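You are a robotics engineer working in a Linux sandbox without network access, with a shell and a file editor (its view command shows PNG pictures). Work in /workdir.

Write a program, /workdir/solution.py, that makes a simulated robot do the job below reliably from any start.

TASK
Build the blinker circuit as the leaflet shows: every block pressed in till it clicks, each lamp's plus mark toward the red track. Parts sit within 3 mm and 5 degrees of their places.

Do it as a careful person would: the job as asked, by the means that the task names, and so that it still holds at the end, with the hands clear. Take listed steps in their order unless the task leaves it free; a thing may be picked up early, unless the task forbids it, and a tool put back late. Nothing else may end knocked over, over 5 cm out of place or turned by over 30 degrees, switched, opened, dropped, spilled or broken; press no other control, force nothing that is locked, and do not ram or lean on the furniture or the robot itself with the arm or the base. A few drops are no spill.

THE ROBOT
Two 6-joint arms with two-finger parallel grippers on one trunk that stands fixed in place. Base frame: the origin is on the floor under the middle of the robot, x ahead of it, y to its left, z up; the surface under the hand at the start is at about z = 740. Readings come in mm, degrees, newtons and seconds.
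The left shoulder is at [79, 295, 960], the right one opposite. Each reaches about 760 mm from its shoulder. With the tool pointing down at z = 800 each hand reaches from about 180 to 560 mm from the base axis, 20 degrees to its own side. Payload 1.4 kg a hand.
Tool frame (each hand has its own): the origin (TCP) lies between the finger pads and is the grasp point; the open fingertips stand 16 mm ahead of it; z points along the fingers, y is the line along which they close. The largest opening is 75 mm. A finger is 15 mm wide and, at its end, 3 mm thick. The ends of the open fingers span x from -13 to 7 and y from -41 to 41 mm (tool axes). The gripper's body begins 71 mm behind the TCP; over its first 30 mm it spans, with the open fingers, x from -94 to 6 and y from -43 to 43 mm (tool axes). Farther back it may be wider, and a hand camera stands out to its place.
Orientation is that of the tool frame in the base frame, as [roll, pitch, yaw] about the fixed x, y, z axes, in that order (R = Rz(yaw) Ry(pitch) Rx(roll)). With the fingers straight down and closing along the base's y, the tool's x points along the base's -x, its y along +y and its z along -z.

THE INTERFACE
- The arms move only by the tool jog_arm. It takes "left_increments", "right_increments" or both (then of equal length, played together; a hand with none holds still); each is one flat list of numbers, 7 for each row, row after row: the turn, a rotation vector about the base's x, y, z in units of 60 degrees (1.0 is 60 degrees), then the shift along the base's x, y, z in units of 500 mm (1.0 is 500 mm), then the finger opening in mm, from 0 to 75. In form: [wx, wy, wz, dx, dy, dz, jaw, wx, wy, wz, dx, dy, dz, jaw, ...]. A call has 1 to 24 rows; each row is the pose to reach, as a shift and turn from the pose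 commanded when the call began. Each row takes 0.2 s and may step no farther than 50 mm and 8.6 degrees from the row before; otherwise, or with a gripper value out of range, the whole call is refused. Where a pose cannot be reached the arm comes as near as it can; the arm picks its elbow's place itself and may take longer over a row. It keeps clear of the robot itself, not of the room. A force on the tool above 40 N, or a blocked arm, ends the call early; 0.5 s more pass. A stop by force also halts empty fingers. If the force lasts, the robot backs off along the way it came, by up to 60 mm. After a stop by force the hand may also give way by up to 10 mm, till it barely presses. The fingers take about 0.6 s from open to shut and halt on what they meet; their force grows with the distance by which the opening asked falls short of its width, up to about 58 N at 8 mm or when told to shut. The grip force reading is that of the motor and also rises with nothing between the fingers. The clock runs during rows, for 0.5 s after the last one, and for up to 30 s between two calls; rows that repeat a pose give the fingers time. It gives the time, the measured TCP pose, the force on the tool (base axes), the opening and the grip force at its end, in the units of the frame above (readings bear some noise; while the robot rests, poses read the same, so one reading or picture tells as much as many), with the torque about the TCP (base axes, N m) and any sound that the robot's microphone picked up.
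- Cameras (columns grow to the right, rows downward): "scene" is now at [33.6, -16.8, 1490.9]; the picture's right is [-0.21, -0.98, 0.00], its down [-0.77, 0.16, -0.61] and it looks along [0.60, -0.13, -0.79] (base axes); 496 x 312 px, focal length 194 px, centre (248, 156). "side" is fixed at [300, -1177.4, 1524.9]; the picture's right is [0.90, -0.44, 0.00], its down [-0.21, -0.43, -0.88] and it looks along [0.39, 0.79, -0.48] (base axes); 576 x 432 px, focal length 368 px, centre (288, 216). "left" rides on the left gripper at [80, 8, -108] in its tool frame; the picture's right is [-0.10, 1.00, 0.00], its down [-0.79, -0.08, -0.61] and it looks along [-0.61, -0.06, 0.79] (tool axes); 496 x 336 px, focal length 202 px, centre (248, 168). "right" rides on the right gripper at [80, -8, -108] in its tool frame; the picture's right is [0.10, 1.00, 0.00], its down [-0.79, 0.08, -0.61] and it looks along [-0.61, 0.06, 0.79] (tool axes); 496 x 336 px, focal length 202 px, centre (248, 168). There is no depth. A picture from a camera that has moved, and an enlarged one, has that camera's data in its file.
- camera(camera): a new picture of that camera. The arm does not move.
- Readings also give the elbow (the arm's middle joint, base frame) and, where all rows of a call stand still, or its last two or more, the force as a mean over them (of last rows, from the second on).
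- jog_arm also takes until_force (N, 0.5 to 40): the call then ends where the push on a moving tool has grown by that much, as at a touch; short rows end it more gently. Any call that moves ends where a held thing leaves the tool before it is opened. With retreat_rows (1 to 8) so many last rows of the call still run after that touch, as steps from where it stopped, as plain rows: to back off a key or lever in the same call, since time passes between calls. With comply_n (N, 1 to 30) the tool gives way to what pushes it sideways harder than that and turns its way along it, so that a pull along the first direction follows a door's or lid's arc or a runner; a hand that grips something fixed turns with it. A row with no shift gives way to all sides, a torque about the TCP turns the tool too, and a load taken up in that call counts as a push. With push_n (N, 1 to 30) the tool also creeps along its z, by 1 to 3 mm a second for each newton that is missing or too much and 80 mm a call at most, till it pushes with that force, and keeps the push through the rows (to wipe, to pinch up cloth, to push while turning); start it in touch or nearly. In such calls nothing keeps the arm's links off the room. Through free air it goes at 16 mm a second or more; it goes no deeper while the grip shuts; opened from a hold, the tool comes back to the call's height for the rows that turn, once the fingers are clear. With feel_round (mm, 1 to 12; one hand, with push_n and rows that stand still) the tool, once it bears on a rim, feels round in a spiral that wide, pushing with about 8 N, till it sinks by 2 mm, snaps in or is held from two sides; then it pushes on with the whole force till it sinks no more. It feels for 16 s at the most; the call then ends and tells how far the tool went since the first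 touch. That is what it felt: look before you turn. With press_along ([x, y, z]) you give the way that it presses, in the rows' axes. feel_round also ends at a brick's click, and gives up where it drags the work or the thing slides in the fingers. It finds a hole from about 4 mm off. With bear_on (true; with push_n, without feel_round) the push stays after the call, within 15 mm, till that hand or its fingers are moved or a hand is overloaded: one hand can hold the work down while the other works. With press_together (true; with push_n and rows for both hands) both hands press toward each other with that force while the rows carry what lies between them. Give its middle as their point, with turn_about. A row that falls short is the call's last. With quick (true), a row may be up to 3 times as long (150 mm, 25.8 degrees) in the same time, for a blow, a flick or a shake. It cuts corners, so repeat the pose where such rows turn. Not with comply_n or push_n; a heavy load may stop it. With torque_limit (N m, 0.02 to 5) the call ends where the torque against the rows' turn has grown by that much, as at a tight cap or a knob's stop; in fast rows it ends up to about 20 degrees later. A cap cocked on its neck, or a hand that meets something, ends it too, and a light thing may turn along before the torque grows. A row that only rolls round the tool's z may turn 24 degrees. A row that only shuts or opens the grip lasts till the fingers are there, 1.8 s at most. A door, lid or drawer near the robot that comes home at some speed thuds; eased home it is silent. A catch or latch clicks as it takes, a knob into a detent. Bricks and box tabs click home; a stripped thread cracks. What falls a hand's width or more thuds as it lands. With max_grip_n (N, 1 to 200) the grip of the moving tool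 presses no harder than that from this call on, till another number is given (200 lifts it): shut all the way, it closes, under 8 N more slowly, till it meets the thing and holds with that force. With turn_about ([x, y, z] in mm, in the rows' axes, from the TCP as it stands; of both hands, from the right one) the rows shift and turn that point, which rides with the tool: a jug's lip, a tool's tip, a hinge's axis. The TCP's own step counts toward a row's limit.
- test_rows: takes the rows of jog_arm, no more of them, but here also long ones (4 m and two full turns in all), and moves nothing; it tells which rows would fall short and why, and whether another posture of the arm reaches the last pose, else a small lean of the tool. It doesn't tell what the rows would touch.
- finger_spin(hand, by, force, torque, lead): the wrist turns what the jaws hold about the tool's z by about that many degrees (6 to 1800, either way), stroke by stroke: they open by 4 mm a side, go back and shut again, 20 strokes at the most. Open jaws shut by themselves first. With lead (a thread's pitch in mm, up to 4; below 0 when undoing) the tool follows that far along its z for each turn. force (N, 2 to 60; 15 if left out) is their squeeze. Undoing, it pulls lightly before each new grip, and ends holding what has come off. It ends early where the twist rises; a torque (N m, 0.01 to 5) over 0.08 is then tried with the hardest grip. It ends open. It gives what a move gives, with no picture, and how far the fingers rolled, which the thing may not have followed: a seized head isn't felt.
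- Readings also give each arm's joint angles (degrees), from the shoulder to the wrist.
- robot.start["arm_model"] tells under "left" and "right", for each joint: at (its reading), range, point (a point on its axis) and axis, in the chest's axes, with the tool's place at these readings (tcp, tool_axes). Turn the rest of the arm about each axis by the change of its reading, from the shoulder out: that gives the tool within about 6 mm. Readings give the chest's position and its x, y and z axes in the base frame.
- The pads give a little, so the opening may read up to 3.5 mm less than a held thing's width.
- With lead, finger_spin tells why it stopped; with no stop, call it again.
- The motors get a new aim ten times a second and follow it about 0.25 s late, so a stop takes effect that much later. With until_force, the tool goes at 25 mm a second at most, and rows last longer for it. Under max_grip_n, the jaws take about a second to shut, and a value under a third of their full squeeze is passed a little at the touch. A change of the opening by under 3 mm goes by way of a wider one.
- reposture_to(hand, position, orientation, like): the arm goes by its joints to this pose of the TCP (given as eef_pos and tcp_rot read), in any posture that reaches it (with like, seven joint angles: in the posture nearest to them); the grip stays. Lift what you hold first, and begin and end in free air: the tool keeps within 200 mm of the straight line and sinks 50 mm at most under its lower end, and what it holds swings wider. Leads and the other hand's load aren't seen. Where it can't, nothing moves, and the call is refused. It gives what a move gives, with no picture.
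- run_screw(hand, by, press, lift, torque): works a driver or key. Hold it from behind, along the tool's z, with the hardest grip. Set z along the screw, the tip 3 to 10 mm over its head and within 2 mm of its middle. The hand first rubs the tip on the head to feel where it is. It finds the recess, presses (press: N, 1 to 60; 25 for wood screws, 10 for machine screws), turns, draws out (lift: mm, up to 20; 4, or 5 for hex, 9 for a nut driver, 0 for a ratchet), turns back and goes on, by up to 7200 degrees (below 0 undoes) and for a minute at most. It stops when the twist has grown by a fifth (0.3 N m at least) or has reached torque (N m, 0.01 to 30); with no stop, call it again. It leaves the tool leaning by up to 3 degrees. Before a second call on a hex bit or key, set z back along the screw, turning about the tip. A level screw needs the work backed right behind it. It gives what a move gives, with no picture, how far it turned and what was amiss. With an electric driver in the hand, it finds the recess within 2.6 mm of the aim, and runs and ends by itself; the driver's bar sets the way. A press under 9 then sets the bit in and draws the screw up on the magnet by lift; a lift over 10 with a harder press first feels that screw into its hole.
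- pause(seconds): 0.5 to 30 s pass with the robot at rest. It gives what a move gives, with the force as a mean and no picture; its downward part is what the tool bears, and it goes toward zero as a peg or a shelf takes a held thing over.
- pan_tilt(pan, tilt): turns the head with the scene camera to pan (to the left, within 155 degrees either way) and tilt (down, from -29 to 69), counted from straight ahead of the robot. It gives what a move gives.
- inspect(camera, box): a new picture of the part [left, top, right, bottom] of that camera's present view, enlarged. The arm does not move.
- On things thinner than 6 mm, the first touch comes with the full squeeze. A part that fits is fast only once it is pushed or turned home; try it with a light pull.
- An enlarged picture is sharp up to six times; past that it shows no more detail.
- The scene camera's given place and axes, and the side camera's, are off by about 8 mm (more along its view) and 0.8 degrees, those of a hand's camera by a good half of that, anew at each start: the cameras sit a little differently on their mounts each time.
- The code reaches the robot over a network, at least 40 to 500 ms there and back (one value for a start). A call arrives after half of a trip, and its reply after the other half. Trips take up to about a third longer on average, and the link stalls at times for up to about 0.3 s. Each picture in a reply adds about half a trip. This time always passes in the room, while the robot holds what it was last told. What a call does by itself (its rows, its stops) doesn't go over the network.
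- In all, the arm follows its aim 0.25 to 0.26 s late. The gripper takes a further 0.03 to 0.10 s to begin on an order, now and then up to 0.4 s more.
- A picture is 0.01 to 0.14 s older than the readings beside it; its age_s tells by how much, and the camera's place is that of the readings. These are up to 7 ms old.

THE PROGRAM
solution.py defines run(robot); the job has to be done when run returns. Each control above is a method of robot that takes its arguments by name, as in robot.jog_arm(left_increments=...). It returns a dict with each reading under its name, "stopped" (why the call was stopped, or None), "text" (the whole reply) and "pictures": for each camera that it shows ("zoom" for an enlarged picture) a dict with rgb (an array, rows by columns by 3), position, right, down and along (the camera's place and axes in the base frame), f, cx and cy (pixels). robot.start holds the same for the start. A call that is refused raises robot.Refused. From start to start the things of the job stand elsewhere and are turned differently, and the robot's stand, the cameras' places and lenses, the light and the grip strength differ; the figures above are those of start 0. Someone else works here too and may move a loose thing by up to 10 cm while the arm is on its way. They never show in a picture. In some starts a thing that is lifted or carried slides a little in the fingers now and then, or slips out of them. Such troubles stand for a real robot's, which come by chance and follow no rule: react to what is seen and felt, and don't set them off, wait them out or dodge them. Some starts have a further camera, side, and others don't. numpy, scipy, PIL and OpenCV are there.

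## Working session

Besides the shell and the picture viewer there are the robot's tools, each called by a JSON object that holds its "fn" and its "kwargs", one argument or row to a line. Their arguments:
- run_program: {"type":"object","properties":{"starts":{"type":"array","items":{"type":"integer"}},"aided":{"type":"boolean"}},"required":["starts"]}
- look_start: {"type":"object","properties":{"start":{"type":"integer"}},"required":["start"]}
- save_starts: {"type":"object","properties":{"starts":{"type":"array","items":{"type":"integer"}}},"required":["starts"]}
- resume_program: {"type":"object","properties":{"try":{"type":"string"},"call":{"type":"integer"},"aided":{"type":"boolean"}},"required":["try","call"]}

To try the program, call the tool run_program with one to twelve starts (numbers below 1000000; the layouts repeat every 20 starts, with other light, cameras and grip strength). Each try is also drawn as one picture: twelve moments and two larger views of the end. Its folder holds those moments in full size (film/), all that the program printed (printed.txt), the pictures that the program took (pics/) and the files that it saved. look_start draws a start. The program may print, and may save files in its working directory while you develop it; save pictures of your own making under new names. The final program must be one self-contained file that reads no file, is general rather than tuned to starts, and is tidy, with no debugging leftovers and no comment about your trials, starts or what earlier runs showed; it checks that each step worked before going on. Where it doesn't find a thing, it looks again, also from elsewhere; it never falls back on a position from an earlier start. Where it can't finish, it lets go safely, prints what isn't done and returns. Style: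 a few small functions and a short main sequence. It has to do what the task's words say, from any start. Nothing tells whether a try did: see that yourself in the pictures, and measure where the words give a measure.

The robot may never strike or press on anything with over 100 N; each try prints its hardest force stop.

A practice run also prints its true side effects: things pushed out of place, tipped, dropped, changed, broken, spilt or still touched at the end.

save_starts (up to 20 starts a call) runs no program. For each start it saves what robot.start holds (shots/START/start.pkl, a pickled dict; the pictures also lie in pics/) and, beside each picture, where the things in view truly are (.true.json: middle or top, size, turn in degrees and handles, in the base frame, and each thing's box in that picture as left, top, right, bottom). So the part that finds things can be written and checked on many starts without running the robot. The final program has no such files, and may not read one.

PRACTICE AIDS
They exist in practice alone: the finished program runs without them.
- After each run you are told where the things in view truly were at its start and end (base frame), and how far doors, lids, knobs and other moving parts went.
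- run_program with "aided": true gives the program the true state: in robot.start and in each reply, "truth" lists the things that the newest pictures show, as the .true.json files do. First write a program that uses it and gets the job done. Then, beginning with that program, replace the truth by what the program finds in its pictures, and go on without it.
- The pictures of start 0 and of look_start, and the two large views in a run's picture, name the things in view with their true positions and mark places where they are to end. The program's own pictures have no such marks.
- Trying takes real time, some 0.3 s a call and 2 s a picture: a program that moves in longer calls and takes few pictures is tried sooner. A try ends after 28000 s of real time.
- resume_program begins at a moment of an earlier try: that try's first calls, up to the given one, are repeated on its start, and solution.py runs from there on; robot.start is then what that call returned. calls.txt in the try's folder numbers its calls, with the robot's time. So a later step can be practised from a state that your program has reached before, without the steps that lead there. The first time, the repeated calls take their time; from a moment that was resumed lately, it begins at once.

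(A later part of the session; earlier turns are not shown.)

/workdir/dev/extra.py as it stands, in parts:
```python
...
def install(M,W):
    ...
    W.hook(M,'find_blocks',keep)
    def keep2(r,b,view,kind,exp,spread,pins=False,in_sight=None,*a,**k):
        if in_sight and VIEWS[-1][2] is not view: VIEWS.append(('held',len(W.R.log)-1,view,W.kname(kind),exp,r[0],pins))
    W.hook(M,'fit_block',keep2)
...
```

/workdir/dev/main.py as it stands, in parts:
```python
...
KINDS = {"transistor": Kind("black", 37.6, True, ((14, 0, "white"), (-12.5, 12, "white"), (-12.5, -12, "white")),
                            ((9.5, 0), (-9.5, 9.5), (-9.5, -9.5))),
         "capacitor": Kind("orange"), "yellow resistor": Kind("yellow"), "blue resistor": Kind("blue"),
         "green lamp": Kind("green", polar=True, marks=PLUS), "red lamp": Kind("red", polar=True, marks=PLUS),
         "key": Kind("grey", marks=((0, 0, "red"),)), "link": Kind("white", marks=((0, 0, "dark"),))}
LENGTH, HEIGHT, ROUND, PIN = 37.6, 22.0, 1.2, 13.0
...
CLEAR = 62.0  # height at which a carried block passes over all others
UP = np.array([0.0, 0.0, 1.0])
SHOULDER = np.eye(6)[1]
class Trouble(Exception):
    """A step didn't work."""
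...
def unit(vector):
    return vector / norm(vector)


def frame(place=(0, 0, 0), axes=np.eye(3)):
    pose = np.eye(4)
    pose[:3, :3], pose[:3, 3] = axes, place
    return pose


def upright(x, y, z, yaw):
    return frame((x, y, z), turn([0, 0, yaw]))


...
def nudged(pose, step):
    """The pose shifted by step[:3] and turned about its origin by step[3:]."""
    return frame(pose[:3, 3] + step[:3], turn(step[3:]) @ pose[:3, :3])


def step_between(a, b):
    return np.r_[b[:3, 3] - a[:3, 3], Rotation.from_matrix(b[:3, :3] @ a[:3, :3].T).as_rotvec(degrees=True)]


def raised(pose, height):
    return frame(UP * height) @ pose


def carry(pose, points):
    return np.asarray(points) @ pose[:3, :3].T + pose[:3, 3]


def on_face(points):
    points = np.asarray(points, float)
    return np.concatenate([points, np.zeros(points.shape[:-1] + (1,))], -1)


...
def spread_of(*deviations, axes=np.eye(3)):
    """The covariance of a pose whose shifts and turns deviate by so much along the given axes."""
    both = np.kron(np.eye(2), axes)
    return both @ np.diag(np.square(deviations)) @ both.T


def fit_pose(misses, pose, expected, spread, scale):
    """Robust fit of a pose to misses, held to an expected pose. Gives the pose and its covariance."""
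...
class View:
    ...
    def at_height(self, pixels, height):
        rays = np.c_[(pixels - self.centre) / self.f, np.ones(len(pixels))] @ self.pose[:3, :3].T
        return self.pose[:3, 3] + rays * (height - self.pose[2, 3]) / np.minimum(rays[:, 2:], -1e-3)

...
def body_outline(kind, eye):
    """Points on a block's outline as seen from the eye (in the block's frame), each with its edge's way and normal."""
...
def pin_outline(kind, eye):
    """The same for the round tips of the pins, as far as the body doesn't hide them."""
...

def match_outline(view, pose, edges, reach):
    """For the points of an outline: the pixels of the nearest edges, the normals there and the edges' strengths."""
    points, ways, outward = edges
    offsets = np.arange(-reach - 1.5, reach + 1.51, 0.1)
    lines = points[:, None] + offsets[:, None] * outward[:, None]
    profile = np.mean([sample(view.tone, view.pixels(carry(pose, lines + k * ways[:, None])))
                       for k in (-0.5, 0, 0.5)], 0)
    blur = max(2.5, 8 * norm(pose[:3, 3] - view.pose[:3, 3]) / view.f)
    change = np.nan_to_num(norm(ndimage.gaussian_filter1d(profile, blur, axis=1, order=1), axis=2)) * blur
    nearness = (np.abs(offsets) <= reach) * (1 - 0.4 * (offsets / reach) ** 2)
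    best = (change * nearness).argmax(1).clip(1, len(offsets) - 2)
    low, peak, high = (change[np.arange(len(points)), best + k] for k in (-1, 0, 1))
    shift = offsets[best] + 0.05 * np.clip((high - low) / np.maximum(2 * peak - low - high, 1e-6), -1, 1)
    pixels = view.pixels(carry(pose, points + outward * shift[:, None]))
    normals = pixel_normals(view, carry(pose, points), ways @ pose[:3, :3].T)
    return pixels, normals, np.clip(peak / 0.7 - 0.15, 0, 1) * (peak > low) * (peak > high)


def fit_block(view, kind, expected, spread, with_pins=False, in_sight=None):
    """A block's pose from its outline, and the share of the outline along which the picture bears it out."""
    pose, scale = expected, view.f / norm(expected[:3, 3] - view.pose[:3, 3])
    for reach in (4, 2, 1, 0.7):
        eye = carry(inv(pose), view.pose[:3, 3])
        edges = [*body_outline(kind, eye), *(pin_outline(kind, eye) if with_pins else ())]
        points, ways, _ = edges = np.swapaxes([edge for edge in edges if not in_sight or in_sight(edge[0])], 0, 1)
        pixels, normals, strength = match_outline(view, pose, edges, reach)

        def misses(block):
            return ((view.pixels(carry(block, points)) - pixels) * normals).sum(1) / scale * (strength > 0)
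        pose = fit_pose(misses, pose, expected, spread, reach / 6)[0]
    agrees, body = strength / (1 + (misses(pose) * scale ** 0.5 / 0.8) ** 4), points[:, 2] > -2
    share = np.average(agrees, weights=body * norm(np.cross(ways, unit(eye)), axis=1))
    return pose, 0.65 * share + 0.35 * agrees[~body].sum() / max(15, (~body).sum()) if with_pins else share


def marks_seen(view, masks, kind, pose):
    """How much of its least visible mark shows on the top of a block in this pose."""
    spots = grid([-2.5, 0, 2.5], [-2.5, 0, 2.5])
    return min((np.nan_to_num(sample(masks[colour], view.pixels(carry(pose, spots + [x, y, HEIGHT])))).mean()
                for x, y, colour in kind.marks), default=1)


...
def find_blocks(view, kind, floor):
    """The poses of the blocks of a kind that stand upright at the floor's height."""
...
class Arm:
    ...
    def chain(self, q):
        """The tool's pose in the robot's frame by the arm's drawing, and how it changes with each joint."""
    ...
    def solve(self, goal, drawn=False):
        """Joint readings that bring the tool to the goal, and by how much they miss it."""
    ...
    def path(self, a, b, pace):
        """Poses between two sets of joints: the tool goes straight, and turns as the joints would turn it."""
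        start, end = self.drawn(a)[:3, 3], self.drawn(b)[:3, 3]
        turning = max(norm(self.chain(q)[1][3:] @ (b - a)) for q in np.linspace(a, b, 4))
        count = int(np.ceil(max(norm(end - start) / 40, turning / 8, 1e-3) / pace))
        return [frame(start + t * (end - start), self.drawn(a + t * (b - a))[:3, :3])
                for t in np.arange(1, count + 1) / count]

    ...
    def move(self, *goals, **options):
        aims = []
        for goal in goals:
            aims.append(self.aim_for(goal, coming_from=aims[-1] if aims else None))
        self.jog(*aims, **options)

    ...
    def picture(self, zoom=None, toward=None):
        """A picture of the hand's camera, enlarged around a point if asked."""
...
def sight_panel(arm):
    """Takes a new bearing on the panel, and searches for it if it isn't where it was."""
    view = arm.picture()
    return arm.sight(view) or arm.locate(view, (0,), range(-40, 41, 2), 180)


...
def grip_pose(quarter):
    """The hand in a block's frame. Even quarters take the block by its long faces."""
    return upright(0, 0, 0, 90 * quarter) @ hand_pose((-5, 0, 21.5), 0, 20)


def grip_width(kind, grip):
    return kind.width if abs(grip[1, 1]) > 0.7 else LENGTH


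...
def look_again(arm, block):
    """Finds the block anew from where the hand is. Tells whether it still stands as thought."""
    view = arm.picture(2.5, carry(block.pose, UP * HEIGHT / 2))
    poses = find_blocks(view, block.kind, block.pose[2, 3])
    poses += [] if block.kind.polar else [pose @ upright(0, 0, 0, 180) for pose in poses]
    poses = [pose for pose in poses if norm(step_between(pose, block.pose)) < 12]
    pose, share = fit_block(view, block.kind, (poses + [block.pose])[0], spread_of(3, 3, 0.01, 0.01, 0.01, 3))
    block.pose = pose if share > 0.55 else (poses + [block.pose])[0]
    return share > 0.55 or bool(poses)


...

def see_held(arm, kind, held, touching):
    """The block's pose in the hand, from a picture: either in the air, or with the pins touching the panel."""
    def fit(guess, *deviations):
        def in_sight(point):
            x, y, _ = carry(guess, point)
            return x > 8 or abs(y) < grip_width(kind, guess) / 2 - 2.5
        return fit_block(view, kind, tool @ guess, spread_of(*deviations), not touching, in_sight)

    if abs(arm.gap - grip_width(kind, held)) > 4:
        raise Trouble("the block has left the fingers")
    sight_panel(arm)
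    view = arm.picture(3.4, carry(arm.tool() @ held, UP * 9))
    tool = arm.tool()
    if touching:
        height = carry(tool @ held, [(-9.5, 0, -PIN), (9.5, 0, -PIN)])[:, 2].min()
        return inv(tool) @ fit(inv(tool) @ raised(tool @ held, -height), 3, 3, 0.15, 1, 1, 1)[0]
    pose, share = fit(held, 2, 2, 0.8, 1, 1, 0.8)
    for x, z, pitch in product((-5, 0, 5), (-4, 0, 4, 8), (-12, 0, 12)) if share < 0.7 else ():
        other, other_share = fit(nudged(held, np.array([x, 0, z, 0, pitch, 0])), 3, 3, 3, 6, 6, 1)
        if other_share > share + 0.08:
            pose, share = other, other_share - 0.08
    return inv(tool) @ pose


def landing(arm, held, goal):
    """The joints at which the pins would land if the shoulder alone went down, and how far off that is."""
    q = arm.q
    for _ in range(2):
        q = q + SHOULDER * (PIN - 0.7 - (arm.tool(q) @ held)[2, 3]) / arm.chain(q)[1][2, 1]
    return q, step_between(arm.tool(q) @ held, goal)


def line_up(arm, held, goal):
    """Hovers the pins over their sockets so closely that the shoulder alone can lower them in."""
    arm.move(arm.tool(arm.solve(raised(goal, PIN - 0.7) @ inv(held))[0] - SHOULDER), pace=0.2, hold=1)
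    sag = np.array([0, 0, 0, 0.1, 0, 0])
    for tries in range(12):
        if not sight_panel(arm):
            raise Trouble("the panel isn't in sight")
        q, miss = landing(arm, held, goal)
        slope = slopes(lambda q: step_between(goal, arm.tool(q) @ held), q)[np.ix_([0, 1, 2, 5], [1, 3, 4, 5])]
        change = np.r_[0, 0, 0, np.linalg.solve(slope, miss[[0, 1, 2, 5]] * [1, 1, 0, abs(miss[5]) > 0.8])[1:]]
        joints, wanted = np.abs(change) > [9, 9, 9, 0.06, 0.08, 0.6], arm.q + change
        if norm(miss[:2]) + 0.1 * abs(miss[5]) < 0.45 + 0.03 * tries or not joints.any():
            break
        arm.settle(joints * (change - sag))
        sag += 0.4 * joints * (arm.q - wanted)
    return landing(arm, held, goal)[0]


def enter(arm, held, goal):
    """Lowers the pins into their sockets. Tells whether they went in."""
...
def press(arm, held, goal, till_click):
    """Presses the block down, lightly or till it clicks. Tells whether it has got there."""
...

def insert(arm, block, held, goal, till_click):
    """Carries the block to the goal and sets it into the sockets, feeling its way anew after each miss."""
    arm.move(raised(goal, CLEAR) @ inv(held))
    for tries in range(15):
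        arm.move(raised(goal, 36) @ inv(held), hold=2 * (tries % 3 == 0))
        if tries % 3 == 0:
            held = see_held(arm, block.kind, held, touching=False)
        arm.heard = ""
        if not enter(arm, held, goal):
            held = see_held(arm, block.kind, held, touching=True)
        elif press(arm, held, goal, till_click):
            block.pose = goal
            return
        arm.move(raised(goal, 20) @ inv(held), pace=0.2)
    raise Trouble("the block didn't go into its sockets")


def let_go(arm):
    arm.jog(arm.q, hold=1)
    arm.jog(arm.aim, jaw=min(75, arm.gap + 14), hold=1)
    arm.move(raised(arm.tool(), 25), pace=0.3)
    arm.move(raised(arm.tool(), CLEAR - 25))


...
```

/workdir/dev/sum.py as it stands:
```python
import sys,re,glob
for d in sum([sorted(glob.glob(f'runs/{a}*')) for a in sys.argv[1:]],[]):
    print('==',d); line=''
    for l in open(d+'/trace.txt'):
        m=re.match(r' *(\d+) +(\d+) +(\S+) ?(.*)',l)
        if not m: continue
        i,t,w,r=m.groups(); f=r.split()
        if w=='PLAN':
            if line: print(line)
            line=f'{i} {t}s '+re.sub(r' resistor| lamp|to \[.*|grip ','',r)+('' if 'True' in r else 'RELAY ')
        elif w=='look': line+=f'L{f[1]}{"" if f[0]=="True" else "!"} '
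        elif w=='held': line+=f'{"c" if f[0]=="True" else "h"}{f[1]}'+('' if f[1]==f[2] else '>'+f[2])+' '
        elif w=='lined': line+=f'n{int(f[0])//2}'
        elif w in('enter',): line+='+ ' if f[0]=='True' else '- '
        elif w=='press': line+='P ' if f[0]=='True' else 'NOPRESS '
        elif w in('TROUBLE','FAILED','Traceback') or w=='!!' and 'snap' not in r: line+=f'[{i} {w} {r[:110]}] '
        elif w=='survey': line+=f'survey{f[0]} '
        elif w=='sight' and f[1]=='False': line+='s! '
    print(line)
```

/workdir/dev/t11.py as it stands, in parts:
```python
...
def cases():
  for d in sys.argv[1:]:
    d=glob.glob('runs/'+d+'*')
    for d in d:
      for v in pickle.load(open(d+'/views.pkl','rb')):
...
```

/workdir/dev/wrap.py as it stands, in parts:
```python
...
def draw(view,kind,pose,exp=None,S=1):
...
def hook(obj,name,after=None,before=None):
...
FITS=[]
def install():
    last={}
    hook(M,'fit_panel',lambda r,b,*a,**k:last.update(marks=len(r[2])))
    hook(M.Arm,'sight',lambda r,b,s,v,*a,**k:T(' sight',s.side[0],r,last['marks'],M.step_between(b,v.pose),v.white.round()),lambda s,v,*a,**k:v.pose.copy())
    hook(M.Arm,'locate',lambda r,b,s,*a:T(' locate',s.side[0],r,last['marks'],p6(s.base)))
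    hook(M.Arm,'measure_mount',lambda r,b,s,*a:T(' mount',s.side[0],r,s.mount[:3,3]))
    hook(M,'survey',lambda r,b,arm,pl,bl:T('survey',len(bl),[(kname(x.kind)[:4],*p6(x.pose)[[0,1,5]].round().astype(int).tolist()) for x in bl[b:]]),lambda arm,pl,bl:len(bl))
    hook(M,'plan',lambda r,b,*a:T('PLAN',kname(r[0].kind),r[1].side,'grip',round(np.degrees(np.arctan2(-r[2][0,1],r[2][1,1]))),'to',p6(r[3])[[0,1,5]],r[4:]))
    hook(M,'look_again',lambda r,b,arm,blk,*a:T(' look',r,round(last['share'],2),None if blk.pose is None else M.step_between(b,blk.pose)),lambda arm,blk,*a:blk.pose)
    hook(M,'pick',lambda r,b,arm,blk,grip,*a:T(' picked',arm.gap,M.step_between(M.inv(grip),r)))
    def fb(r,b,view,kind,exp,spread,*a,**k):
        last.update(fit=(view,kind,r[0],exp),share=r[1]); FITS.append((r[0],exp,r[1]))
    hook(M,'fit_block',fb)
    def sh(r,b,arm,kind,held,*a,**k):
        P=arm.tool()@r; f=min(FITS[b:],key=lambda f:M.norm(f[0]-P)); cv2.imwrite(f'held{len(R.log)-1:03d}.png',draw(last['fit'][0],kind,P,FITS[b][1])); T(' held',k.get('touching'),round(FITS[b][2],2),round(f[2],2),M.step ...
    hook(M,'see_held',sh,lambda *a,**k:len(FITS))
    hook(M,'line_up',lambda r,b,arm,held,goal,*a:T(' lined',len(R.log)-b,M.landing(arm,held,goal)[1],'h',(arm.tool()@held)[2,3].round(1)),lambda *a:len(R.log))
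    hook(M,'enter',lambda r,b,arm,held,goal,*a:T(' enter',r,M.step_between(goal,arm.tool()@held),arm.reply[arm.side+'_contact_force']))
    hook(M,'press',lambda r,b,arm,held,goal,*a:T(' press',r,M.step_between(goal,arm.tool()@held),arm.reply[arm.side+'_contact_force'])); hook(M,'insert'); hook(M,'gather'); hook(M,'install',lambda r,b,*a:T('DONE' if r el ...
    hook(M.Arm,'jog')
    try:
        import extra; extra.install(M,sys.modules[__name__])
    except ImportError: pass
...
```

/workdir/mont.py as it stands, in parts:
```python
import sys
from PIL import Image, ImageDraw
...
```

```bash
cd /workdir; python3 - <<'E'
s=open('dev/main.py').read()
def rep(a,b):
    global s
    assert s.count(a)==1,(s.count(a),a)
    s=s.replace(a,b)
def between(a,b,new):
    global s
    i=s.index(a); j=s.index(b,i) if b else len(s); s=s[:i]+new+s[j:]
between("def fit_block","def marks_seen",'''def fit_block(view, kind, expected, spread, tool=None, with_pins=False):
    """A block's pose from its outline, and the share of it that the picture bears out. A tool's fingers hide a part."""
    pose, scale = expected, view.f / norm(expected[:3, 3] - view.pose[:3, 3])
    for reach in (4, 2, 1, 0.7):
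        eye = carry(inv(pose), view.pose[:3, 3])
        edges = np.array([*body_outline(kind, eye), *(pin_outline(kind, eye) if with_pins else ())])
        if tool is not None:
            x, y, _ = carry(inv(tool) @ pose, edges[:, 0]).T
            edges = edges[(x > 8) | (np.abs(y) < grip_width(kind, inv(tool) @ pose) / 2 - 2.5)]
        points, ways, outward = np.swapaxes(edges, 0, 1)
        pixels, normals, strength = match_outline(view, pose, points, ways, outward, reach)

        def misses(block):
            return ((view.pixels(carry(block, points)) - pixels) * normals).sum(1) / scale * (strength > 0)
        pose = fit_pose(misses, pose, expected, spread, reach / 6)[0]
    agrees, body = strength / (1 + (misses(pose) * scale ** 0.5 / 0.8) ** 4), points[:, 2] > -2
    share = np.average(agrees, weights=body * norm(np.cross(ways, unit(eye)), axis=1) + 1e-9)
    return pose, 0.65 * share + 0.35 * agrees[~body].sum() / max(15, (~body).sum()) if with_pins else share


def fit_slid_block(view, kind, tool, held):
    """The pose of a block that may have slid or swung in the fingers since it was held so."""
    def merit(fit):
        return fit[1] - norm(step_between(held, inv(tool) @ fit[0]) * [1, 3, 1, 2, 0.4, 2]) / 80
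    guesses = [tool @ nudged(held, np.array([x, 0, z, 0, pitch, 0]))
               for x, z, pitch in product((-5, 0, 5), (-4, 0, 4, 8), (-16, -8, 0, 8, 16))]
    spread = spread_of(2, 1, 2, 1, 5, 1, axes=tool[:3, :3])
    return max((fit_block(view, kind, guess, spread, tool, with_pins=True) for guess in guesses), key=merit)[0]


''')
rep("def match_outline(view, pose, edges, reach):","def match_outline(view, pose, points, ways, outward, reach):")
rep("    points, ways, outward = edges\n","")
between("def see_held","def landing",'''def view_held(arm, kind, held):
    """A close picture of the block in the hand, and the tool's pose."""
    if abs(arm.gap - grip_width(kind, held)) > 4:
        raise Trouble("the block has left the fingers")
    sight_panel(arm)
    return arm.picture(3.4, carry(arm.tool() @ held, UP * 9)), arm.tool()


def see_carried(arm, kind, held, in_doubt):
    """The pose in the hand of a block that hangs in the air."""
    view, tool = view_held(arm, kind, held)
    pose, share = fit_block(view, kind, tool @ held, spread_of(2, 2, 0.8, 1, 1, 0.8), tool, with_pins=True)
    return inv(tool) @ (fit_slid_block(view, kind, tool, held) if in_doubt or share < 0.55 else pose)


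def see_touching(arm, kind, held):
    """The pose in the hand of a block whose pins stand on the panel, which tells its height."""
    view, tool = view_held(arm, kind, held)
    height = carry(tool @ held, on_face(kind.pins) - UP * PIN)[:, 2].min()
    return inv(tool) @ fit_block(view, kind, raised(tool @ held, -height), spread_of(3, 3, 0.15, 1, 1, 1), tool)[0]


''')
between("def insert","def let_go",'''def insert(arm, block, picked, goal, till_click):
    """Carries the block to the goal and sets it into the sockets, looking anew after each miss."""
    arm.move(raised(goal, CLEAR) @ inv(picked))
    for tries in range(18):
        if tries % 3 == 0:
            arm.move(goal @ frame((0, 9 * (-1) ** tries, 38)) @ inv(picked), hold=2)
            held = see_carried(arm, block.kind, picked, in_doubt=tries > 0)
        arm.heard = ""
        if not enter(arm, held, goal):
            held = see_touching(arm, block.kind, held)
        elif press(arm, held, goal, till_click):
            block.pose = goal
            return
        arm.move(raised(goal, 30) @ inv(held), pace=0.25)
    raise Trouble("the block didn't go into its sockets")


''')
rep("    arm.move(arm.tool(arm.solve(raised(goal, PIN - 0.7) @ inv(held))[0] - SHOULDER), pace=0.2, hold=1)\n",
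"    q = arm.solve(raised(goal, PIN - 0.7) @ inv(held))[0]\n    arm.move(arm.tool(q + SHOULDER * 6 / arm.chain(q)[1][2, 1]), pace=0.2, hold=1)\n")
open('dev/main.py','w').write(s)
w=open('dev/wrap.py').read()
w=w.replace("hook(M,'see_held',sh,lambda *a,**k:len(FITS))","hook(M,'see_carried',sh,lambda *a,**k:len(FITS)); hook(M,'see_touching',sh,lambda *a,**k:len(FITS))").replace("k.get('touching')","'in_doubt' not in k")
open('dev/wrap.py','w').write(w)
w=open('dev/extra.py').read()
w=w.replace("spread,pins=False,in_sight=None,*a","spread,tool=None,*a").replace("if in_sight and","if tool is not None and").replace("exp,r[0],pins))","exp,r[0],tool))")
open('dev/extra.py','w').write(w)
E
cat > dev/t12.py <<'E'
import sys; sys.path.insert(0,'/workdir/dev')
from t11 import *
rng=np.random.default_rng(1); bad=[0,0]; n=0
for d,i,view,name,exp in cases():
    kind=KINDS[name]; eye=carry(inv(exp),view.pose[:3,3])
    g=max([grip_pose(k) for k in range(4)],key=lambda g:carry(inv(g),eye)[0]); tool=exp@g; held=inv(g)
    pose,share=fit_block(view,kind,exp,spread_of(2,2,.8,1,1,.8),tool,True); true=inv(tool)@pose
    e0=step_between(pose,fit_slid_block(view,kind,tool,held))
    sl=np.array([rng.uniform(-3,3),0,rng.uniform(0,6),0,rng.uniform(-14,14),0]); h2=nudged(true,-sl)
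    p2,s2=fit_block(view,kind,tool@h2,spread_of(2,2,.8,1,1,.8),tool,True)
    e1=step_between(pose,fit_slid_block(view,kind,tool,h2))
    f=lambda e:f'{norm(e[:3]):4.1f}/{norm(e[3:]):4.1f}'
    print(d[5:],i,name[:6].ljust(6),f'{share:.2f}','search',f(e0),'| slide',sl[[0,2,4]],f'local {s2:.2f}',f(step_between(pose,p2)),'search',f(e1))
E
python3 dev/t12.py 019 021_start24
```

```text
019_start21 49 transi 0.84 search  0.1/ 0.1 | slide [  0.1   5.7 -10. ] local 0.54  4.2/13.1 search  0.3/ 0.2
019_start21 87 transi 0.76 search  0.3/ 0.3 | slide [ 2.7  1.9 -2.1] local 0.34  5.1/ 1.1 search  0.0/ 0.1
019_start21 115 capaci 0.64 search  1.1/ 1.0 | slide [2.  2.5 1.4] local 0.34  4.0/ 2.3 search  2.1/ 1.6
019_start21 163 capaci 0.71 search  0.3/ 0.1 | slide [-2.8  4.5  1.1] local 0.66  2.0/ 1.4 search  2.0/ 0.9
019_start21 194 yellow 0.86 search  0.0/ 0.1 | slide [-1.   4.7 -5.5] local 0.68  3.3/ 3.0 search  0.2/ 0.1
019_start21 238 yellow 0.87 search  0.5/ 0.3 | slide [-0.3  0.8 -2.7] local 0.74  1.4/ 1.2 search  0.7/ 0.5
019_start21 275 blue r 0.78 search  0.1/ 0.4 | slide [-1.8  1.6  7. ] local 0.58  1.3/ 7.5 search  0.7/ 0.6
019_start21 325 blue r 0.86 search  0.2/ 0.1 | slide [-1.3  2.9 13.5] local 0.28  1.8/12.8 search  0.3/ 0.3
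019_start21 350 green  0.70 search  0.3/ 0.1 | slide [2.8 4.3 1.2] local 0.31  4.5/ 1.4 search  3.5/ 2.1
019_start21 378 green  0.78 search  0.2/ 0.6 | slide [-1.3  1.  13.2] local 0.53  1.5/12.7 search  0.1/ 0.6
019_start21 439 red la 0.81 search  0.8/ 0.7 | slide [0.1 0.7 3.5] local 0.78  0.5/ 0.6 search  0.1/ 0.2
019_start21 481 red la 0.84 search  0.2/ 0.2 | slide [ 1.7  3.7 11.7] local 0.39  4.0/11.2 search  0.0/ 0.1
019_start22 48 transi 0.81 search  0.3/ 0.2 | slide [-2.8  3.2 -1.1] local 0.86  0.3/ 0.1 search  0.3/ 0.2
019_start22 80 transi 0.77 search  0.1/ 0.1 | slide [-2.6  3.8  9.9] local 0.36  1.2/ 6.4 search  0.1/ 0.1
019_start22 109 capaci 0.74 search  1.7/ 0.9 | slide [0.6 1.6 9.5] local 0.48  2.3/ 7.0 search  1.9/ 0.5
019_start22 137 capaci 0.58 search  0.5/ 0.3 | slide [0.1 3.1 7.1] local 0.57  2.6/ 5.2 search  2.4/ 1.1
021_start24 51 transi 0.76 search  0.2/ 0.1 | slide [-2.1  4.9  5.1] local 0.72  0.8/ 0.8 search  0.1/ 0.1
021_start24 77 transi 0.85 search  0.0/ 0.0 | slide [1.7 1.1 8.5] local 0.50  1.8/ 5.7 search  0.0/ 0.0
021_start24 100 capaci 0.74 search  1.9/ 1.2 | slide [-1.9  0.5  9.9] local 0.27  1.1/ 9.6 search  0.0/ 0.1
021_start24 126 capaci 0.79 search  0.2/ 0.3 | slide [ 2.2  5.3 -0.8] local 0.35  6.1/ 1.0 search  0.3/ 0.3
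021_start24 154 yellow 0.75 search  0.0/ 0.2 | slide [-1.4  0.   4.1] local 0.58  1.1/ 3.8 search  0.2/ 0.3
021_start24 180 yellow 0.78 search  0.0/ 0.1 | slide [ 1.3  5.  -6.1] local 0.40  7.2/ 5.6 search  0.6/ 0.5
021_start24 205 blue r 0.87 search  0.0/ 0.1 | slide [-1.7  3.8  8.5] local 0.42  1.5/ 6.8 search  0.1/ 0.1
021_start24 251 blue r 0.73 search  0.1/ 0.2 | slide [ 2.8  0.9 -0.5] local 0.84  0.1/ 0.1 search  0.2/ 0.2
021_start24 273 green  0.66 search  1.0/ 0.2 | slide [2.4 2.5 2.5] local 0.64  3.0/ 0.8 search  0.9/ 0.3
021_start24 310 green  0.76 search  0.1/ 0.2 | slide [-2.9  4.  11.7] local 0.33  0.5/10.8 search  0.3/ 0.3
021_start24 339 red la 0.78 search  0.2/ 0.4 | slide [2.  5.3 4.5] local 0.29  7.2/ 1.3 search  0.1/ 0.1
021_start24 363 red la 0.63 search  0.1/ 0.1 | slide [-1.5  4.6 -8.1] local 0.41  4.5/ 4.2 search  0.2/ 0.5
021_start24 389 key    0.76 search  0.1/ 0.3 | slide [2.  0.4 9.1] local 0.46  2.3/ 7.6 search  0.2/ 0.2
```

```bash
cd /workdir; sed -i 's/if in_doubt or share < 0.55 else pose/if in_doubt or share < 0.6 else pose/' dev/main.py; cat > dev/t13.py <<'E'
import sys,pickle,glob; sys.path.insert(0,'/workdir/dev')
from main import *
import main as M, wrap
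np.set_printoptions(precision=1,suppress=True,linewidth=200)
TR={'transistor':[(70,235,0),(-90,-301,90)],'capacitor':[(-90,235,90),(70,-301,90)],'yellow resistor':[(-10,-235,0),(-90,301,90)],'blue resistor':[(-10,301,0),(70,-235,90)],'red lamp':[(-10,-301,0)],'green lamp':[(-10,235,90)],'key':[(-90,-235,90)],'link':[(70,301,90)]}
ims=[]; rng=np.random.default_rng(0)
for d in sum([glob.glob(f'runs/{a}*') for a in sys.argv[1:]],[]):
  for v in pickle.load(open(d+'/views.pkl','rb')):
    if v[0]!='find' or v[2].f<450: continue
    _,i,view,name,floor=v; view.tone=np.sqrt(view.rgb); kind=KINDS[name]
    c=view.at_height(np.array([[248,168.]]),floor)[0]
    x,y,yaw=min(TR[name],key=lambda p:norm(c[:2]-p[:2])) if floor<-1 else (-92,138,90)
    P=upright(x,y,floor,yaw); sp=spread_of(3,3,1.5,.5,.5,3)
    p,s=fit_block(view,kind,nudged(P,np.r_[rng.uniform(-2,2,2),0,0,0,1]),sp)
    neg=[fit_block(view,kind,nudged(P,np.r_[30*np.cos(a),30*np.sin(a),0,0,0,0]),sp)[1] for a in np.arange(6)]
    print(d[5:],i,name[:6],round(s,2),step_between(P,p),'neg',round(max(neg),2),[step_between(P,q)[:2] for q in find_blocks(view,kind,floor) if norm((q-P)[:3,3])<15])
    u=view.pixels(carry(P,UP*11)).astype(int); im=np.pad(wrap.draw(view,kind,p),((400,400),(400,400),(0,0))); ims.append(im[u[1]+310:u[1]+490,u[0]+320:u[0]+480])
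ims=[i for i in ims if i.shape==(180,160,3)]; ims+=[ims[0]*0]*(-len(ims)%9)
cv2.imwrite('pics/m.png',np.vstack([np.hstack(ims[k:k+9]) for k in range(0,len(ims),9)]))
E
python3 dev/t13.py 019_start21 021_start24
```

```text
019_start21 40 transi 0.87 [ 0.1  0.1 -0.7 -0.   1.1 -0. ] neg 0.32 [array([-0.3,  0.2])]
019_start21 78 transi 0.79 [ 0.2  0.6 -0.5 -1.1 -0.2  0.1] neg 0.21 [array([0. , 0.3])]
019_start21 107 capaci 0.58 [ 0.1  2.7 -2.5  0.1  0.2 -0.7] neg 0.41 [array([0. , 1.7])]
019_start21 154 capaci 0.65 [ 0.   0.1  0.1  0.   0.6 -0.4] neg 0.22 [array([0.4, 0.4])]
019_start21 185 yellow 0.75 [ 0.2 -0.2 -0.5  0.2 -0.   0. ] neg 0.15 [array([ 0.4, -0.2])]
019_start21 229 yellow 0.77 [-0.5  0.1  0.8 -0.1  1.4  0.3] neg 0.13 [array([0.4, 0.1])]
019_start21 266 blue r 0.81 [ 0.4 -1.1  0.4  1.3 -0.4  0.2] neg 0.33 [array([ 0.3, -1.3])]
019_start21 316 blue r 0.79 [ 0.2  0.4 -0.   0.2  0.1  0.1] neg 0.21 [array([0.1, 0.5])]
019_start21 341 green  0.59 [ 0.6 -2.8 -5.3 -0.1 -0.2  0.5] neg 0.29 [array([ 0.5, -1.1])]
019_start21 369 green  0.75 [ 0.1  0.4 -0.2 -0.7 -0.5 -0.9] neg 0.28 [array([-0.1,  0.5])]
019_start21 430 red la 0.78 [ 0.1  1.1 -0.9  0.7 -0.1 -0.1] neg 0.43 [array([-0.1,  3. ])]
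019_start21 472 red la 0.84 [-0.1  0.1  0.2  1.1 -0.1  0.6] neg 0.31 [array([-0. , -0.3])]
019_start21 506 key 0.75 [ 0.6  0.5 -0.3 -0.4 -0.4  0.1] neg 0.34 [array([0.5, 2.1])]
021_start24 41 transi 0.78 [ 0.6  0.2 -1.2 -0.2  0.7 -0. ] neg 0.25 [array([-0.2,  0.4])]
021_start24 67 transi 0.76 [ 0.2  0.9 -1.4 -0.3 -0.3 -0. ] neg 0.18 [array([ 0. , -0.1])]
021_start24 90 capaci 0.67 [ 0.3 -1.1  1.2 -0.  -0.6  0. ] neg 0.47 [array([0.4, 0.1])]
021_start24 116 capaci 0.75 [ 0.1  0.9  0.7 -0.1  0.6 -0.1] neg 0.19 [array([0.4, 0.8])]
021_start24 144 yellow 0.53 [ 0.8  0.7  2.5 -0.2  0.1 -0.2] neg 0.32 [array([0.9, 2.6])]
021_start24 170 yellow 0.73 [ 0.6  0.2 -0.2 -0.7  0.1  0.1] neg 0.2 [array([0.2, 0.5])]
021_start24 195 blue r 0.81 [ 0.5 -1.6 -0.2  0.1  1.  -0.1] neg 0.27 [array([ 0.8, -1.2])]
021_start24 241 blue r 0.67 [ 1.2  0.4 -1.  -0.4  0.  -0.1] neg 0.29 [array([0.4, 0.7])]
021_start24 264 green  0.35 [ 0.5 -0.8 -2.9 -0.   0.6 -0.7] neg 0.23 [array([ 0.6, -0.8])]
021_start24 300 green  0.79 [-0.2  0.4 -0.4  0.  -0.   0.3] neg 0.18 [array([-0. ,  0.1])]
021_start24 329 red la 0.74 [ 0.4  1.5 -1.7  0.2 -0.1 -0.1] neg 0.43 [array([0.1, 2.9])]
021_start24 353 red la 0.79 [-0.2 -1.  -1.3  0.7  0.1 -0.2] neg 0.26 [array([-0.1, -0.4])]
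021_start24 379 key 0.71 [ 0.8  0.3 -0.2  0.1 -0.5  0.1] neg 0.15 [array([0.8, 3.2])]
021_start24 570 key 0.18 [-1.6 -1.5 -0.5 -0.1  0.1  0.2] neg 0.2 [array([-3.2,  9.8])]
021_start24 583 key 0.16 [-1.6 -3.2 -2.6 -0.1  0.   0.4] neg 0.14 []
```

View /workdir/pics/m.png

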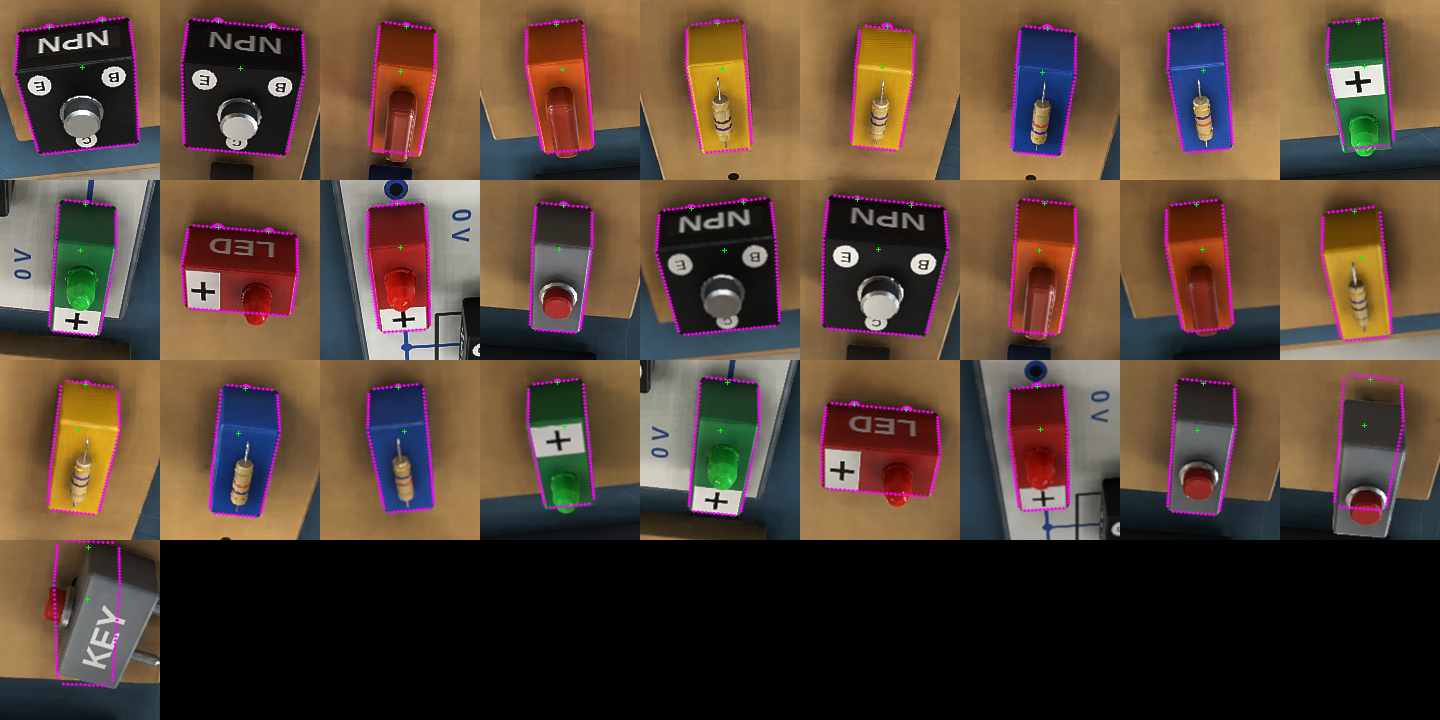

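```bash
cd /workdir; sed -i 's/spread_of(3, 3, 0.01, 0.01, 0.01, 3)/spread_of(3, 3, 0.3, 0.2, 0.2, 3)/' dev/main.py; python3 -c "
import sys; sys.path.insert(0,'dev'); import main"
```

```text
(no output)
```

{"fn": "run_program", "kwargs": {
  "starts": [23,25],
  "aided": true
}}

```text
start 23: the program ran to its end; ended at 1094 s after 726 calls; force stops 0; side effects: none; picture: runs/022_start23/film.png
truly, at the start (base frame, mm): transistor block middle [496.0, 215.0, 774.0], turned -90.0 degrees; transistor block middle [336.0, -321.0, 774.0], turned 0.0 degrees; capacitor block middle [336.0, 215.0, 776.0], turned -90.0 degrees; capacitor block middle [496.0, -321.0, 776.0], turned -90.0 degrees; yellow resistor block middle [416.0, -255.0, 773.0], turned -90.0 degrees; yellow resistor block middle [336.0, 281.0, 773.0], turned 0.0 degrees; blue resistor block middle [416.0, 281.0, 773.0], turned -90.0 degrees; blue resistor block middle [496.0, -255.0, 773.0], turned 0.0 degrees; red lamp block middle [416.0, -321.0, 776.0], turned -90.0 degrees; green lamp block middle [416.0, 215.0, 776.0], turned 0.0 degrees; key block middle [336.0, -255.0, 774.0], turned -90.0 degrees; bridge block middle [496.0, 281.0, 770.0], turned -90.0 degrees; socket panel middle [426.0, -20.0, 762.0], turned -90.0 degrees; blue work board middle [416.0, -20.0, 753.0], turned -90.0 degrees; red banana plug middle [520.0, 360.0, 746.0], turned 94.0 degrees; red banana plug middle [520.0, 400.0, 746.0], turned 117.0 degrees
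truly, at the end (base frame, mm): transistor block middle [376.0, 75.0, 782.0], turned -90.0 degrees; transistor block middle [376.0, -155.0, 782.0], turned -90.0 degrees; capacitor block middle [406.0, 28.0, 784.0], turned -91.0 degrees; capacitor block middle [406.0, -108.0, 784.0], turned -91.0 degrees; yellow resistor block middle [434.0, -155.0, 781.0], turned -90.0 degrees; yellow resistor block middle [434.0, 75.0, 781.0], turned -90.0 degrees; blue resistor block middle [466.0, -10.0, 781.0], turned -89.0 degrees; blue resistor block middle [466.0, -70.0, 781.0], turned 90.0 degrees; red lamp block middle [484.0, 75.0, 784.0], turned -90.0 degrees; green lamp block middle [484.0, -155.0, 784.0], turned -90.0 degrees; key block middle [518.0, 118.0, 783.0], turned -89.0 degrees; bridge block middle [334.0, 118.0, 779.0], turned -90.0 degrees; knurled nut middle [519.0, -445.0, 757.0], turned 180.0 degrees; socket panel middle [426.0, -20.0, 762.0], turned -90.0 degrees; blue work board middle [416.0, -20.0, 753.0], turned -90.0 degrees; red patch lead middle [670.0, 380.0, 742.0]
All blocks have clicked in.
snaps 12 misses 23 troubles 0

start 25: the program ran to its end; ended at 567 s after 391 calls; force stops 0; side effects: none; picture: runs/022_start25/film.png
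truly, at the start (base frame, mm): transistor block middle [496.0, 215.0, 774.0], turned -90.0 degrees; transistor block middle [336.0, -321.0, 774.0], turned 0.0 degrees; capacitor block middle [336.0, 215.0, 776.0], turned -90.0 degrees; capacitor block middle [496.0, -321.0, 776.0], turned -90.0 degrees; yellow resistor block middle [416.0, -255.0, 773.0], turned -90.0 degrees; yellow resistor block middle [336.0, 281.0, 773.0], turned 0.0 degrees; blue resistor block middle [416.0, 281.0, 773.0], turned -90.0 degrees; blue resistor block middle [496.0, -255.0, 773.0], turned 0.0 degrees; red lamp block middle [416.0, -321.0, 776.0], turned -90.0 degrees; green lamp block middle [416.0, 215.0, 776.0], turned 0.0 degrees; key block middle [336.0, -255.0, 774.0], turned -90.0 degrees; bridge block middle [496.0, 281.0, 770.0], turned -90.0 degrees; socket panel middle [426.0, -20.0, 762.0], turned -90.0 degrees; blue work board middle [416.0, -20.0, 753.0], turned -90.0 degrees; red banana plug middle [520.0, 360.0, 746.0], turned 94.0 degrees; red banana plug middle [520.0, 400.0, 746.0], turned 117.0 degrees
truly, at the end (base frame, mm): transistor block middle [376.0, 75.0, 782.0], turned -91.0 degrees; transistor block middle [376.0, -155.0, 782.0], turned -90.0 degrees; capacitor block middle [406.0, 28.0, 784.0], turned -90.0 degrees; capacitor block middle [406.0, -108.0, 784.0], turned -91.0 degrees; yellow resistor block middle [434.0, -155.0, 781.0], turned -90.0 degrees; yellow resistor block middle [434.0, 75.0, 781.0], turned -90.0 degrees; blue resistor block middle [466.0, -10.0, 781.0], turned -89.0 degrees; blue resistor block middle [466.0, -70.0, 781.0], turned 90.0 degrees; red lamp block middle [416.0, -321.0, 776.0], turned -90.0 degrees;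 green lamp block middle [416.0, 215.0, 776.0], turned 0.0 degrees; key block middle [336.0, -255.0, 774.0], turned -90.0 degrees; bridge block middle [496.0, 281.0, 770.0], turned -90.0 degrees; knurled nut middle [519.0, -445.0, 757.0], turned 180.0 degrees; socket panel middle [426.0, -20.0, 762.0], turned -90.0 degrees; blue work board middle [416.0, -20.0, 753.0], turned -90.0 degrees; red patch lead middle [670.0, 380.0, 742.0]
green lamp: the block isn't where it was
green lamp: the block isn't where it was
green lamp: the block isn't where it was
green lamp: the block isn't where it was
green lamp: the block isn't where it was
green lamp: the block isn't where it was
green lamp: the block isn't where it was
Not done: green lamp, red lamp, key, link
snaps 8 misses 11 troubles 0
```

```bash
cd /workdir; python3 dev/sum.py 022
```

```text
== runs/022_start23
survey6 survey12 
37 48s transistor left 0 L0.79 h0.77 n3- c0.86 n5+ P 
77 106s transistor right 0 L0.69 h0.79 n3+ P 
103 145s capacitor right 0 L0.78 h0.54>0.68 n5+ P 
132 190s capacitor left 180 L0.58 h0.58>0.8 n7- c0.66 n4- c0.5 n2- c0.7 h0.71>0.78 n2+ P 
197 290s yellow left 0 s! L0.56 h0.57>0.74 n2- c0.83 n2+ P 
229 339s yellow right 180 L0.67 h0.74 n3+ P 
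255 375s blue right 180 s! L0.75 h0.73 n5+ P 
283 419s blue left 0 L0.78 h0.85 n4- c0.77 n2+ P 
319 471s green left 180 RELAY L0.56 h0.76 n2+ P 
342 502s green right 0 s! L0.8 h0.76 n2+ P 
366 538s red right 90 RELAY L0.33 h0.71 n2- c0.76 n3+ P 
399 586s red left 0 L0.79 h0.78 n7+ P 
433 641s key right 0 RELAY L0.71 h0.62 n2- c0.71 n8+ P 
477 711s key left 180 L0.69 h0.68 n4- c0.58 n1- c0.68 n4+ P 
523 779s link left 180 L0.5 h0.74 n3- c0.83 n12- c0.76 n3- c0.84 h0.74>0.77 n5- c0.62 n4- c0.81 n2- c0.67 h0.72>0.76 n3- c0.78 n1- c0.68 n2- c0.69 h0.65>0.74 n5- c0.7 n12- c0.53 n2- c0.56 h0.46>0.74 n2- c0.75 n3+ P 
== runs/022_start25
survey6 survey12 
37 48s transistor left 0 L0.68 h0.73 n3- c0.77 n2+ P 
71 96s transistor right 0 L0.59 h0.85 n2+ P 
95 131s capacitor right 0 s! L0.5 h0.65 n3+ P 
120 166s capacitor left 180 L0.41 h0.74 n3- c0.57 n3+ P 
156 220s yellow left 0 s! L0.48 h0.79 n4+ P 
184 263s yellow right 0 L0.41 h0.74 n2- c0.77 n2+ P 
216 306s blue right 180 s! L0.53 h0.85 n4- c0.83 n4+ P 
255 366s blue left 180 s! L0.57 h0.87 n3- c0.7 n2- c0.7 n2- c0.58 h0.88>0.9 n3- c0.71 n3- c0.79 n3- c0.46 h0.82>0.88 n3- c0.62 n2+ P 
351 500s green left 180 RELAY s! L0.41! survey4 
357 508s green left 180 RELAY s! L0.5! survey4 
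363 518s green left 180 RELAY s! L0.53! survey4 
369 528s green left 180 RELAY s! L0.37! survey4 
375 538s green left 180 RELAY s! L0.36! survey4 
381 548s green left 180 RELAY s! L0.46! survey4 
387 557s green left 180 RELAY s! L0.5! [390 FAILED green lamp] 
```

```bash
cd /workdir; grep -E "held|enter|picked|lined" runs/022_start23/trace.txt | awk '$1>525' | cut -c1-140 | head -30; echo; grep -E "held|enter|picked|lined|sight" runs/022_start25/trace.txt | awk '$1>255 && $1<315' | cut -c1-140; python3 mont.py pics/m.png 3 1.1 $(ls runs/022_start23/held5[3-9]*.png | head -5) $(ls runs/022_start25/held2[7-9]*.png | head -3) runs/022_start25/pics/$(ls runs/022_start25/pics | grep zoom.png | tail -1)
```

```text
532   790  picked 18.0 [ 0.21  0.    0.29 -0.    0.06 -0.  ]
536   793  held False 0.74 0.74 [-0.36  1.49 -0.42 -0.88 -0.83  0.38] at [-105.15  143.64   37.95   -0.99   -0.27   90.69]
542   803  lined 6 [ -0.09   0.5  -12.32  -0.24   0.67  -0.02] h 17.0
543   806  enter False [ 0.93  0.6  10.63 -0.07 -0.26  0.21] [-0.9, 0.2, 5.9]
545   806  held True 0.83 0.83 [ 1.18  2.44  1.78  2.43 -0.84  1.79] at [-91.1  140.74  13.07   0.8   -2.64  91.96]
570   853  lined 24 [  0.     0.59 -12.31   0.6    0.59  -0.21] h 16.6
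571   856  enter False [ 0.88 -1.45 12.71 -0.38 -0.38  0.05] [-4.2, 3.4, 5.3]
573   856  held True 0.76 0.76 [ 0.13  0.08  0.   -0.15 -0.52 -0.34] at [-90.65 136.3   13.16  -1.34  -0.34  89.81]
580   868  lined 6 [ -0.18   0.26 -12.31   0.46   0.36   0.01] h 16.5
581   871  enter False [ 0.79 -0.55 12.48 -0.45 -0.45  0.01] [-3.9, 2.9, 7.8]
583   871  held True 0.84 0.84 [-0.03  0.35  0.24  0.36  0.19 -0.14] at [-91.25 137.39  13.19  -0.52  -0.1   90.01]
587   874  held False 0.74 0.77 [-0.17  1.38 -0.47 -1.01  0.75 -1.06] at [-85.77 141.15  36.03   0.31   1.45  88.83]
597   894  lined 10 [  0.2    0.03 -12.32   0.59   0.31  -0.08] h 17.1
598   897  enter False [ 0.72  0.71 10.95 -0.17  0.06  0.05] [-4.8, 3.5, 5.8]
600   897  held True 0.62 0.62 [-0.56  2.39  1.71  2.41  0.05 -0.36] at [-92.56 140.64  13.06   1.63  -1.62  89.68]
609   912  lined 8 [  0.43   0.17 -12.32   0.11   0.31  -0.13] h 17.7
610   916  enter False [ 2.39 -0.85 14.86 -0.42 -0.87  0.12] [-2.6, 0.9, 11.2]
612   916  held True 0.81 0.81 [ 0.3   0.94 -1.57 -0.23 -0.18 -0.02] at [-89.95 137.85  13.43  -1.55  -0.26  90.16]
617   924  lined 4 [ -0.46   0.09 -12.33   0.2    0.26   0.03] h 18.5
618   927  enter False [ 1.83 -1.33 13.56 -0.45 -0.56 -0.17] [-1.9, 1.5, 9.7]
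620   927  held True 0.67 0.67 [-0.28 -1.1  -0.69 -1.18  0.56 -0.61] at [-90.51 135.46  13.29  -1.53   1.23  89.48]
624   931  held False 0.72 0.76 [ 0.08  5.16  1.68 -3.35 -0.02 -0.53] at [-103.33  144.     40.55   -2.36    2.64   89.62]
630   942  lined 6 [  0.13  -0.06 -12.32  -0.2    0.25   0.38] h 16.7
631   946  enter False [ 2.74 -0.18 14.87 -0.33 -0.73  0.31] [-3.4, 2.7, 9.8]
633   946  held True 0.78 0.78 [-0.27 -1.53 -2.9   3.03  0.01  0.2 ] at [-90.48 135.78  12.94   1.33  -2.62  90.48]
636   950  lined 2 [  0.34   0.07 -12.33   0.21  -0.23  -0.19] h 18.8
637   953  enter False [ 1.02 -1.43 12.96 -0.27 -0.14  0.01] [-0.6, 0.7, 11.4]
639   953  held True 0.68 0.68 [-0.03 -0.02 -0.06  0.01 -0.11 -0.2 ] at [-90.94 136.61  13.13  -0.65   0.03  89.92]
644   961  lined 4 [  0.12   0.16 -12.33   0.08   0.17  -0.16] h 18.9
645   964  enter False [ 1.72  0.31 12.69 -0.24 -0.38  0.36] [-0.5, -0.4, 10.0]

258   371  sight l False 4 [0. 0. 0. 0. 0. 0.] [184. 187. 182.]
265   379  picked 18.2 [ 0.14  0.   -0.54  0.    0.1   0.  ]
268   383  sight l True 77 [-0.3   0.2  -0.49  0.17  0.05  0.07] [204. 207. 202.]
269   383  held False 0.87 0.87 [ 1.61 -0.21 -0.06  0.58 -0.52  0.19] at [  40.93    4.16   35.07    0.31    1.4  -179.65]
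271   384  sight l True 67 [-0.05 -0.42  0.19  0.08  0.03  0.02] [210. 213. 208.]
273   388  sight l True 74 [-0.32 -0.64  0.4  -0.02 -0.04 -0.  ] [193. 196. 191.]
275   392  sight l True 74 [-0.11 -0.07 -0.01  0.02  0.01 -0.03] [202. 205. 201.]
275   392  lined 6 [  0.02   0.49 -12.3   -0.75   0.59   0.15] h 12.0
276   395  enter False [ 0.87 -1.36  9.52  0.07 -0.52 -0.02] [-0.2, -0.1, 1.6]
277   395  sight l True 71 [ 0.74  0.81 -0.11  0.04 -0.03  0.03] [211. 215. 211.]
278   395  held True 0.7 0.7 [-3.47  0.59  3.96 -0.53 -1.93 -0.8 ] at [ 37.96  10.09  13.12  -3.8    0.75 179.12]
281   399  sight l True 78 [ 0.12 -0.12 -0.04  0.03  0.01  0.03] [213. 217. 212.]
283   403  sight l True 78 [-0.34 -0.22  0.13  0.01 -0.    0.02] [196. 199. 194.]
283   403  lined 4 [ -0.13   0.04 -12.3   -0.08  -0.22  -0.21] h 19.7
284   406  enter False [ 1.56 -0.85 15.91 -0.21 -0.33  0.06] [3.4, -2.7, 9.5]
285   406  sight l True 77 [ 0.36 -0.05  0.1   0.04  0.01  0.03] [208. 211. 207.]
286   406  held True 0.7 0.7 [ 2.69 -0.76 -2.78  0.35  0.3  -0.52] at [ 44.54   8.17  13.08  -0.25  -0.09 179.2 ]
289   410  sight l True 73 [ 0.01 -0.11 -0.14  0.06  0.02  0.01] [194. 197. 193.]
291   413  sight l True 70 [ 0.33  0.29  0.08  0.01 -0.02  0.02] [197. 200. 195.]
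291   413  lined 4 [  0.06   0.34 -12.3    0.26  -0.14  -0.16] h 13.6
292   417  enter False [ 1.63 -0.49  9.17 -0.13 -0.37  0.1 ] [1.1, -0.1, 2.4]
293   417  sight l True 72 [ 0.33  0.14  0.13 -0.03 -0.01  0.06] [178. 181. 177.]
294   417  held True 0.58 0.58 [ 0.93 -0.18  3.97  1.17 -0.15 -0.77] at [ 42.54   9.43  13.06  -0.76  -1.48 179.35]
297   420  sight l True 81 [-0.25 -0.17 -0.17  0.01  0.02 -0.02] [198. 200. 196.]
298   420  held False 0.88 0.9 [ 1.37 -0.25  0.1   0.4  -0.33  0.07] at [ 40.25  18.6   34.24   0.22  -1.09 179.86]
300   424  sight l True 70 [ 0.31 -0.11  0.05  0.03 -0.02  0.05] [186. 189. 185.]
302   428  sight l True 72 [-0.09  0.16 -0.07  0.04  0.   -0.01] [200. 202. 198.]
304   432  sight l True 71 [-0.1  -0.07  0.14 -0.02 -0.01  0.02] [208. 211. 206.]
304   432  lined 6 [  0.16   0.3  -12.3    0.51   0.01   0.05] h 19.3
305   435  enter False [ 1.83 -0.38 10.02 -0.35 -0.44 -0.  ] [-2.2, 1.7, 1.8]
306   435  sight l True 64 [ 0.29  0.04  0.1  -0.01  0.01  0.03] [204. 207. 203.]
307   435  held True 0.71 0.71 [-2.86  0.25  3.12 -0.79 -1.14 -0.87] at [ 38.88   9.8   12.94  -2.47   1.78 179.11]
310   439  sight l True 76 [-0.64 -0.76 -0.01  0.06  0.01 -0.04] [185. 188. 183.]
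312   442  sight l True 74 [ 0.32  0.41  0.02  0.01 -0.01  0.03] [208. 211. 206.]
314   446  sight l True 74 [-0.04 -0.1  -0.07  0.01  0.02  0.  ] [201. 204. 199.]
314   446  lined 6 [  0.2   -0.03 -12.3   -0.03   0.27  -0.05] h 19.0
```

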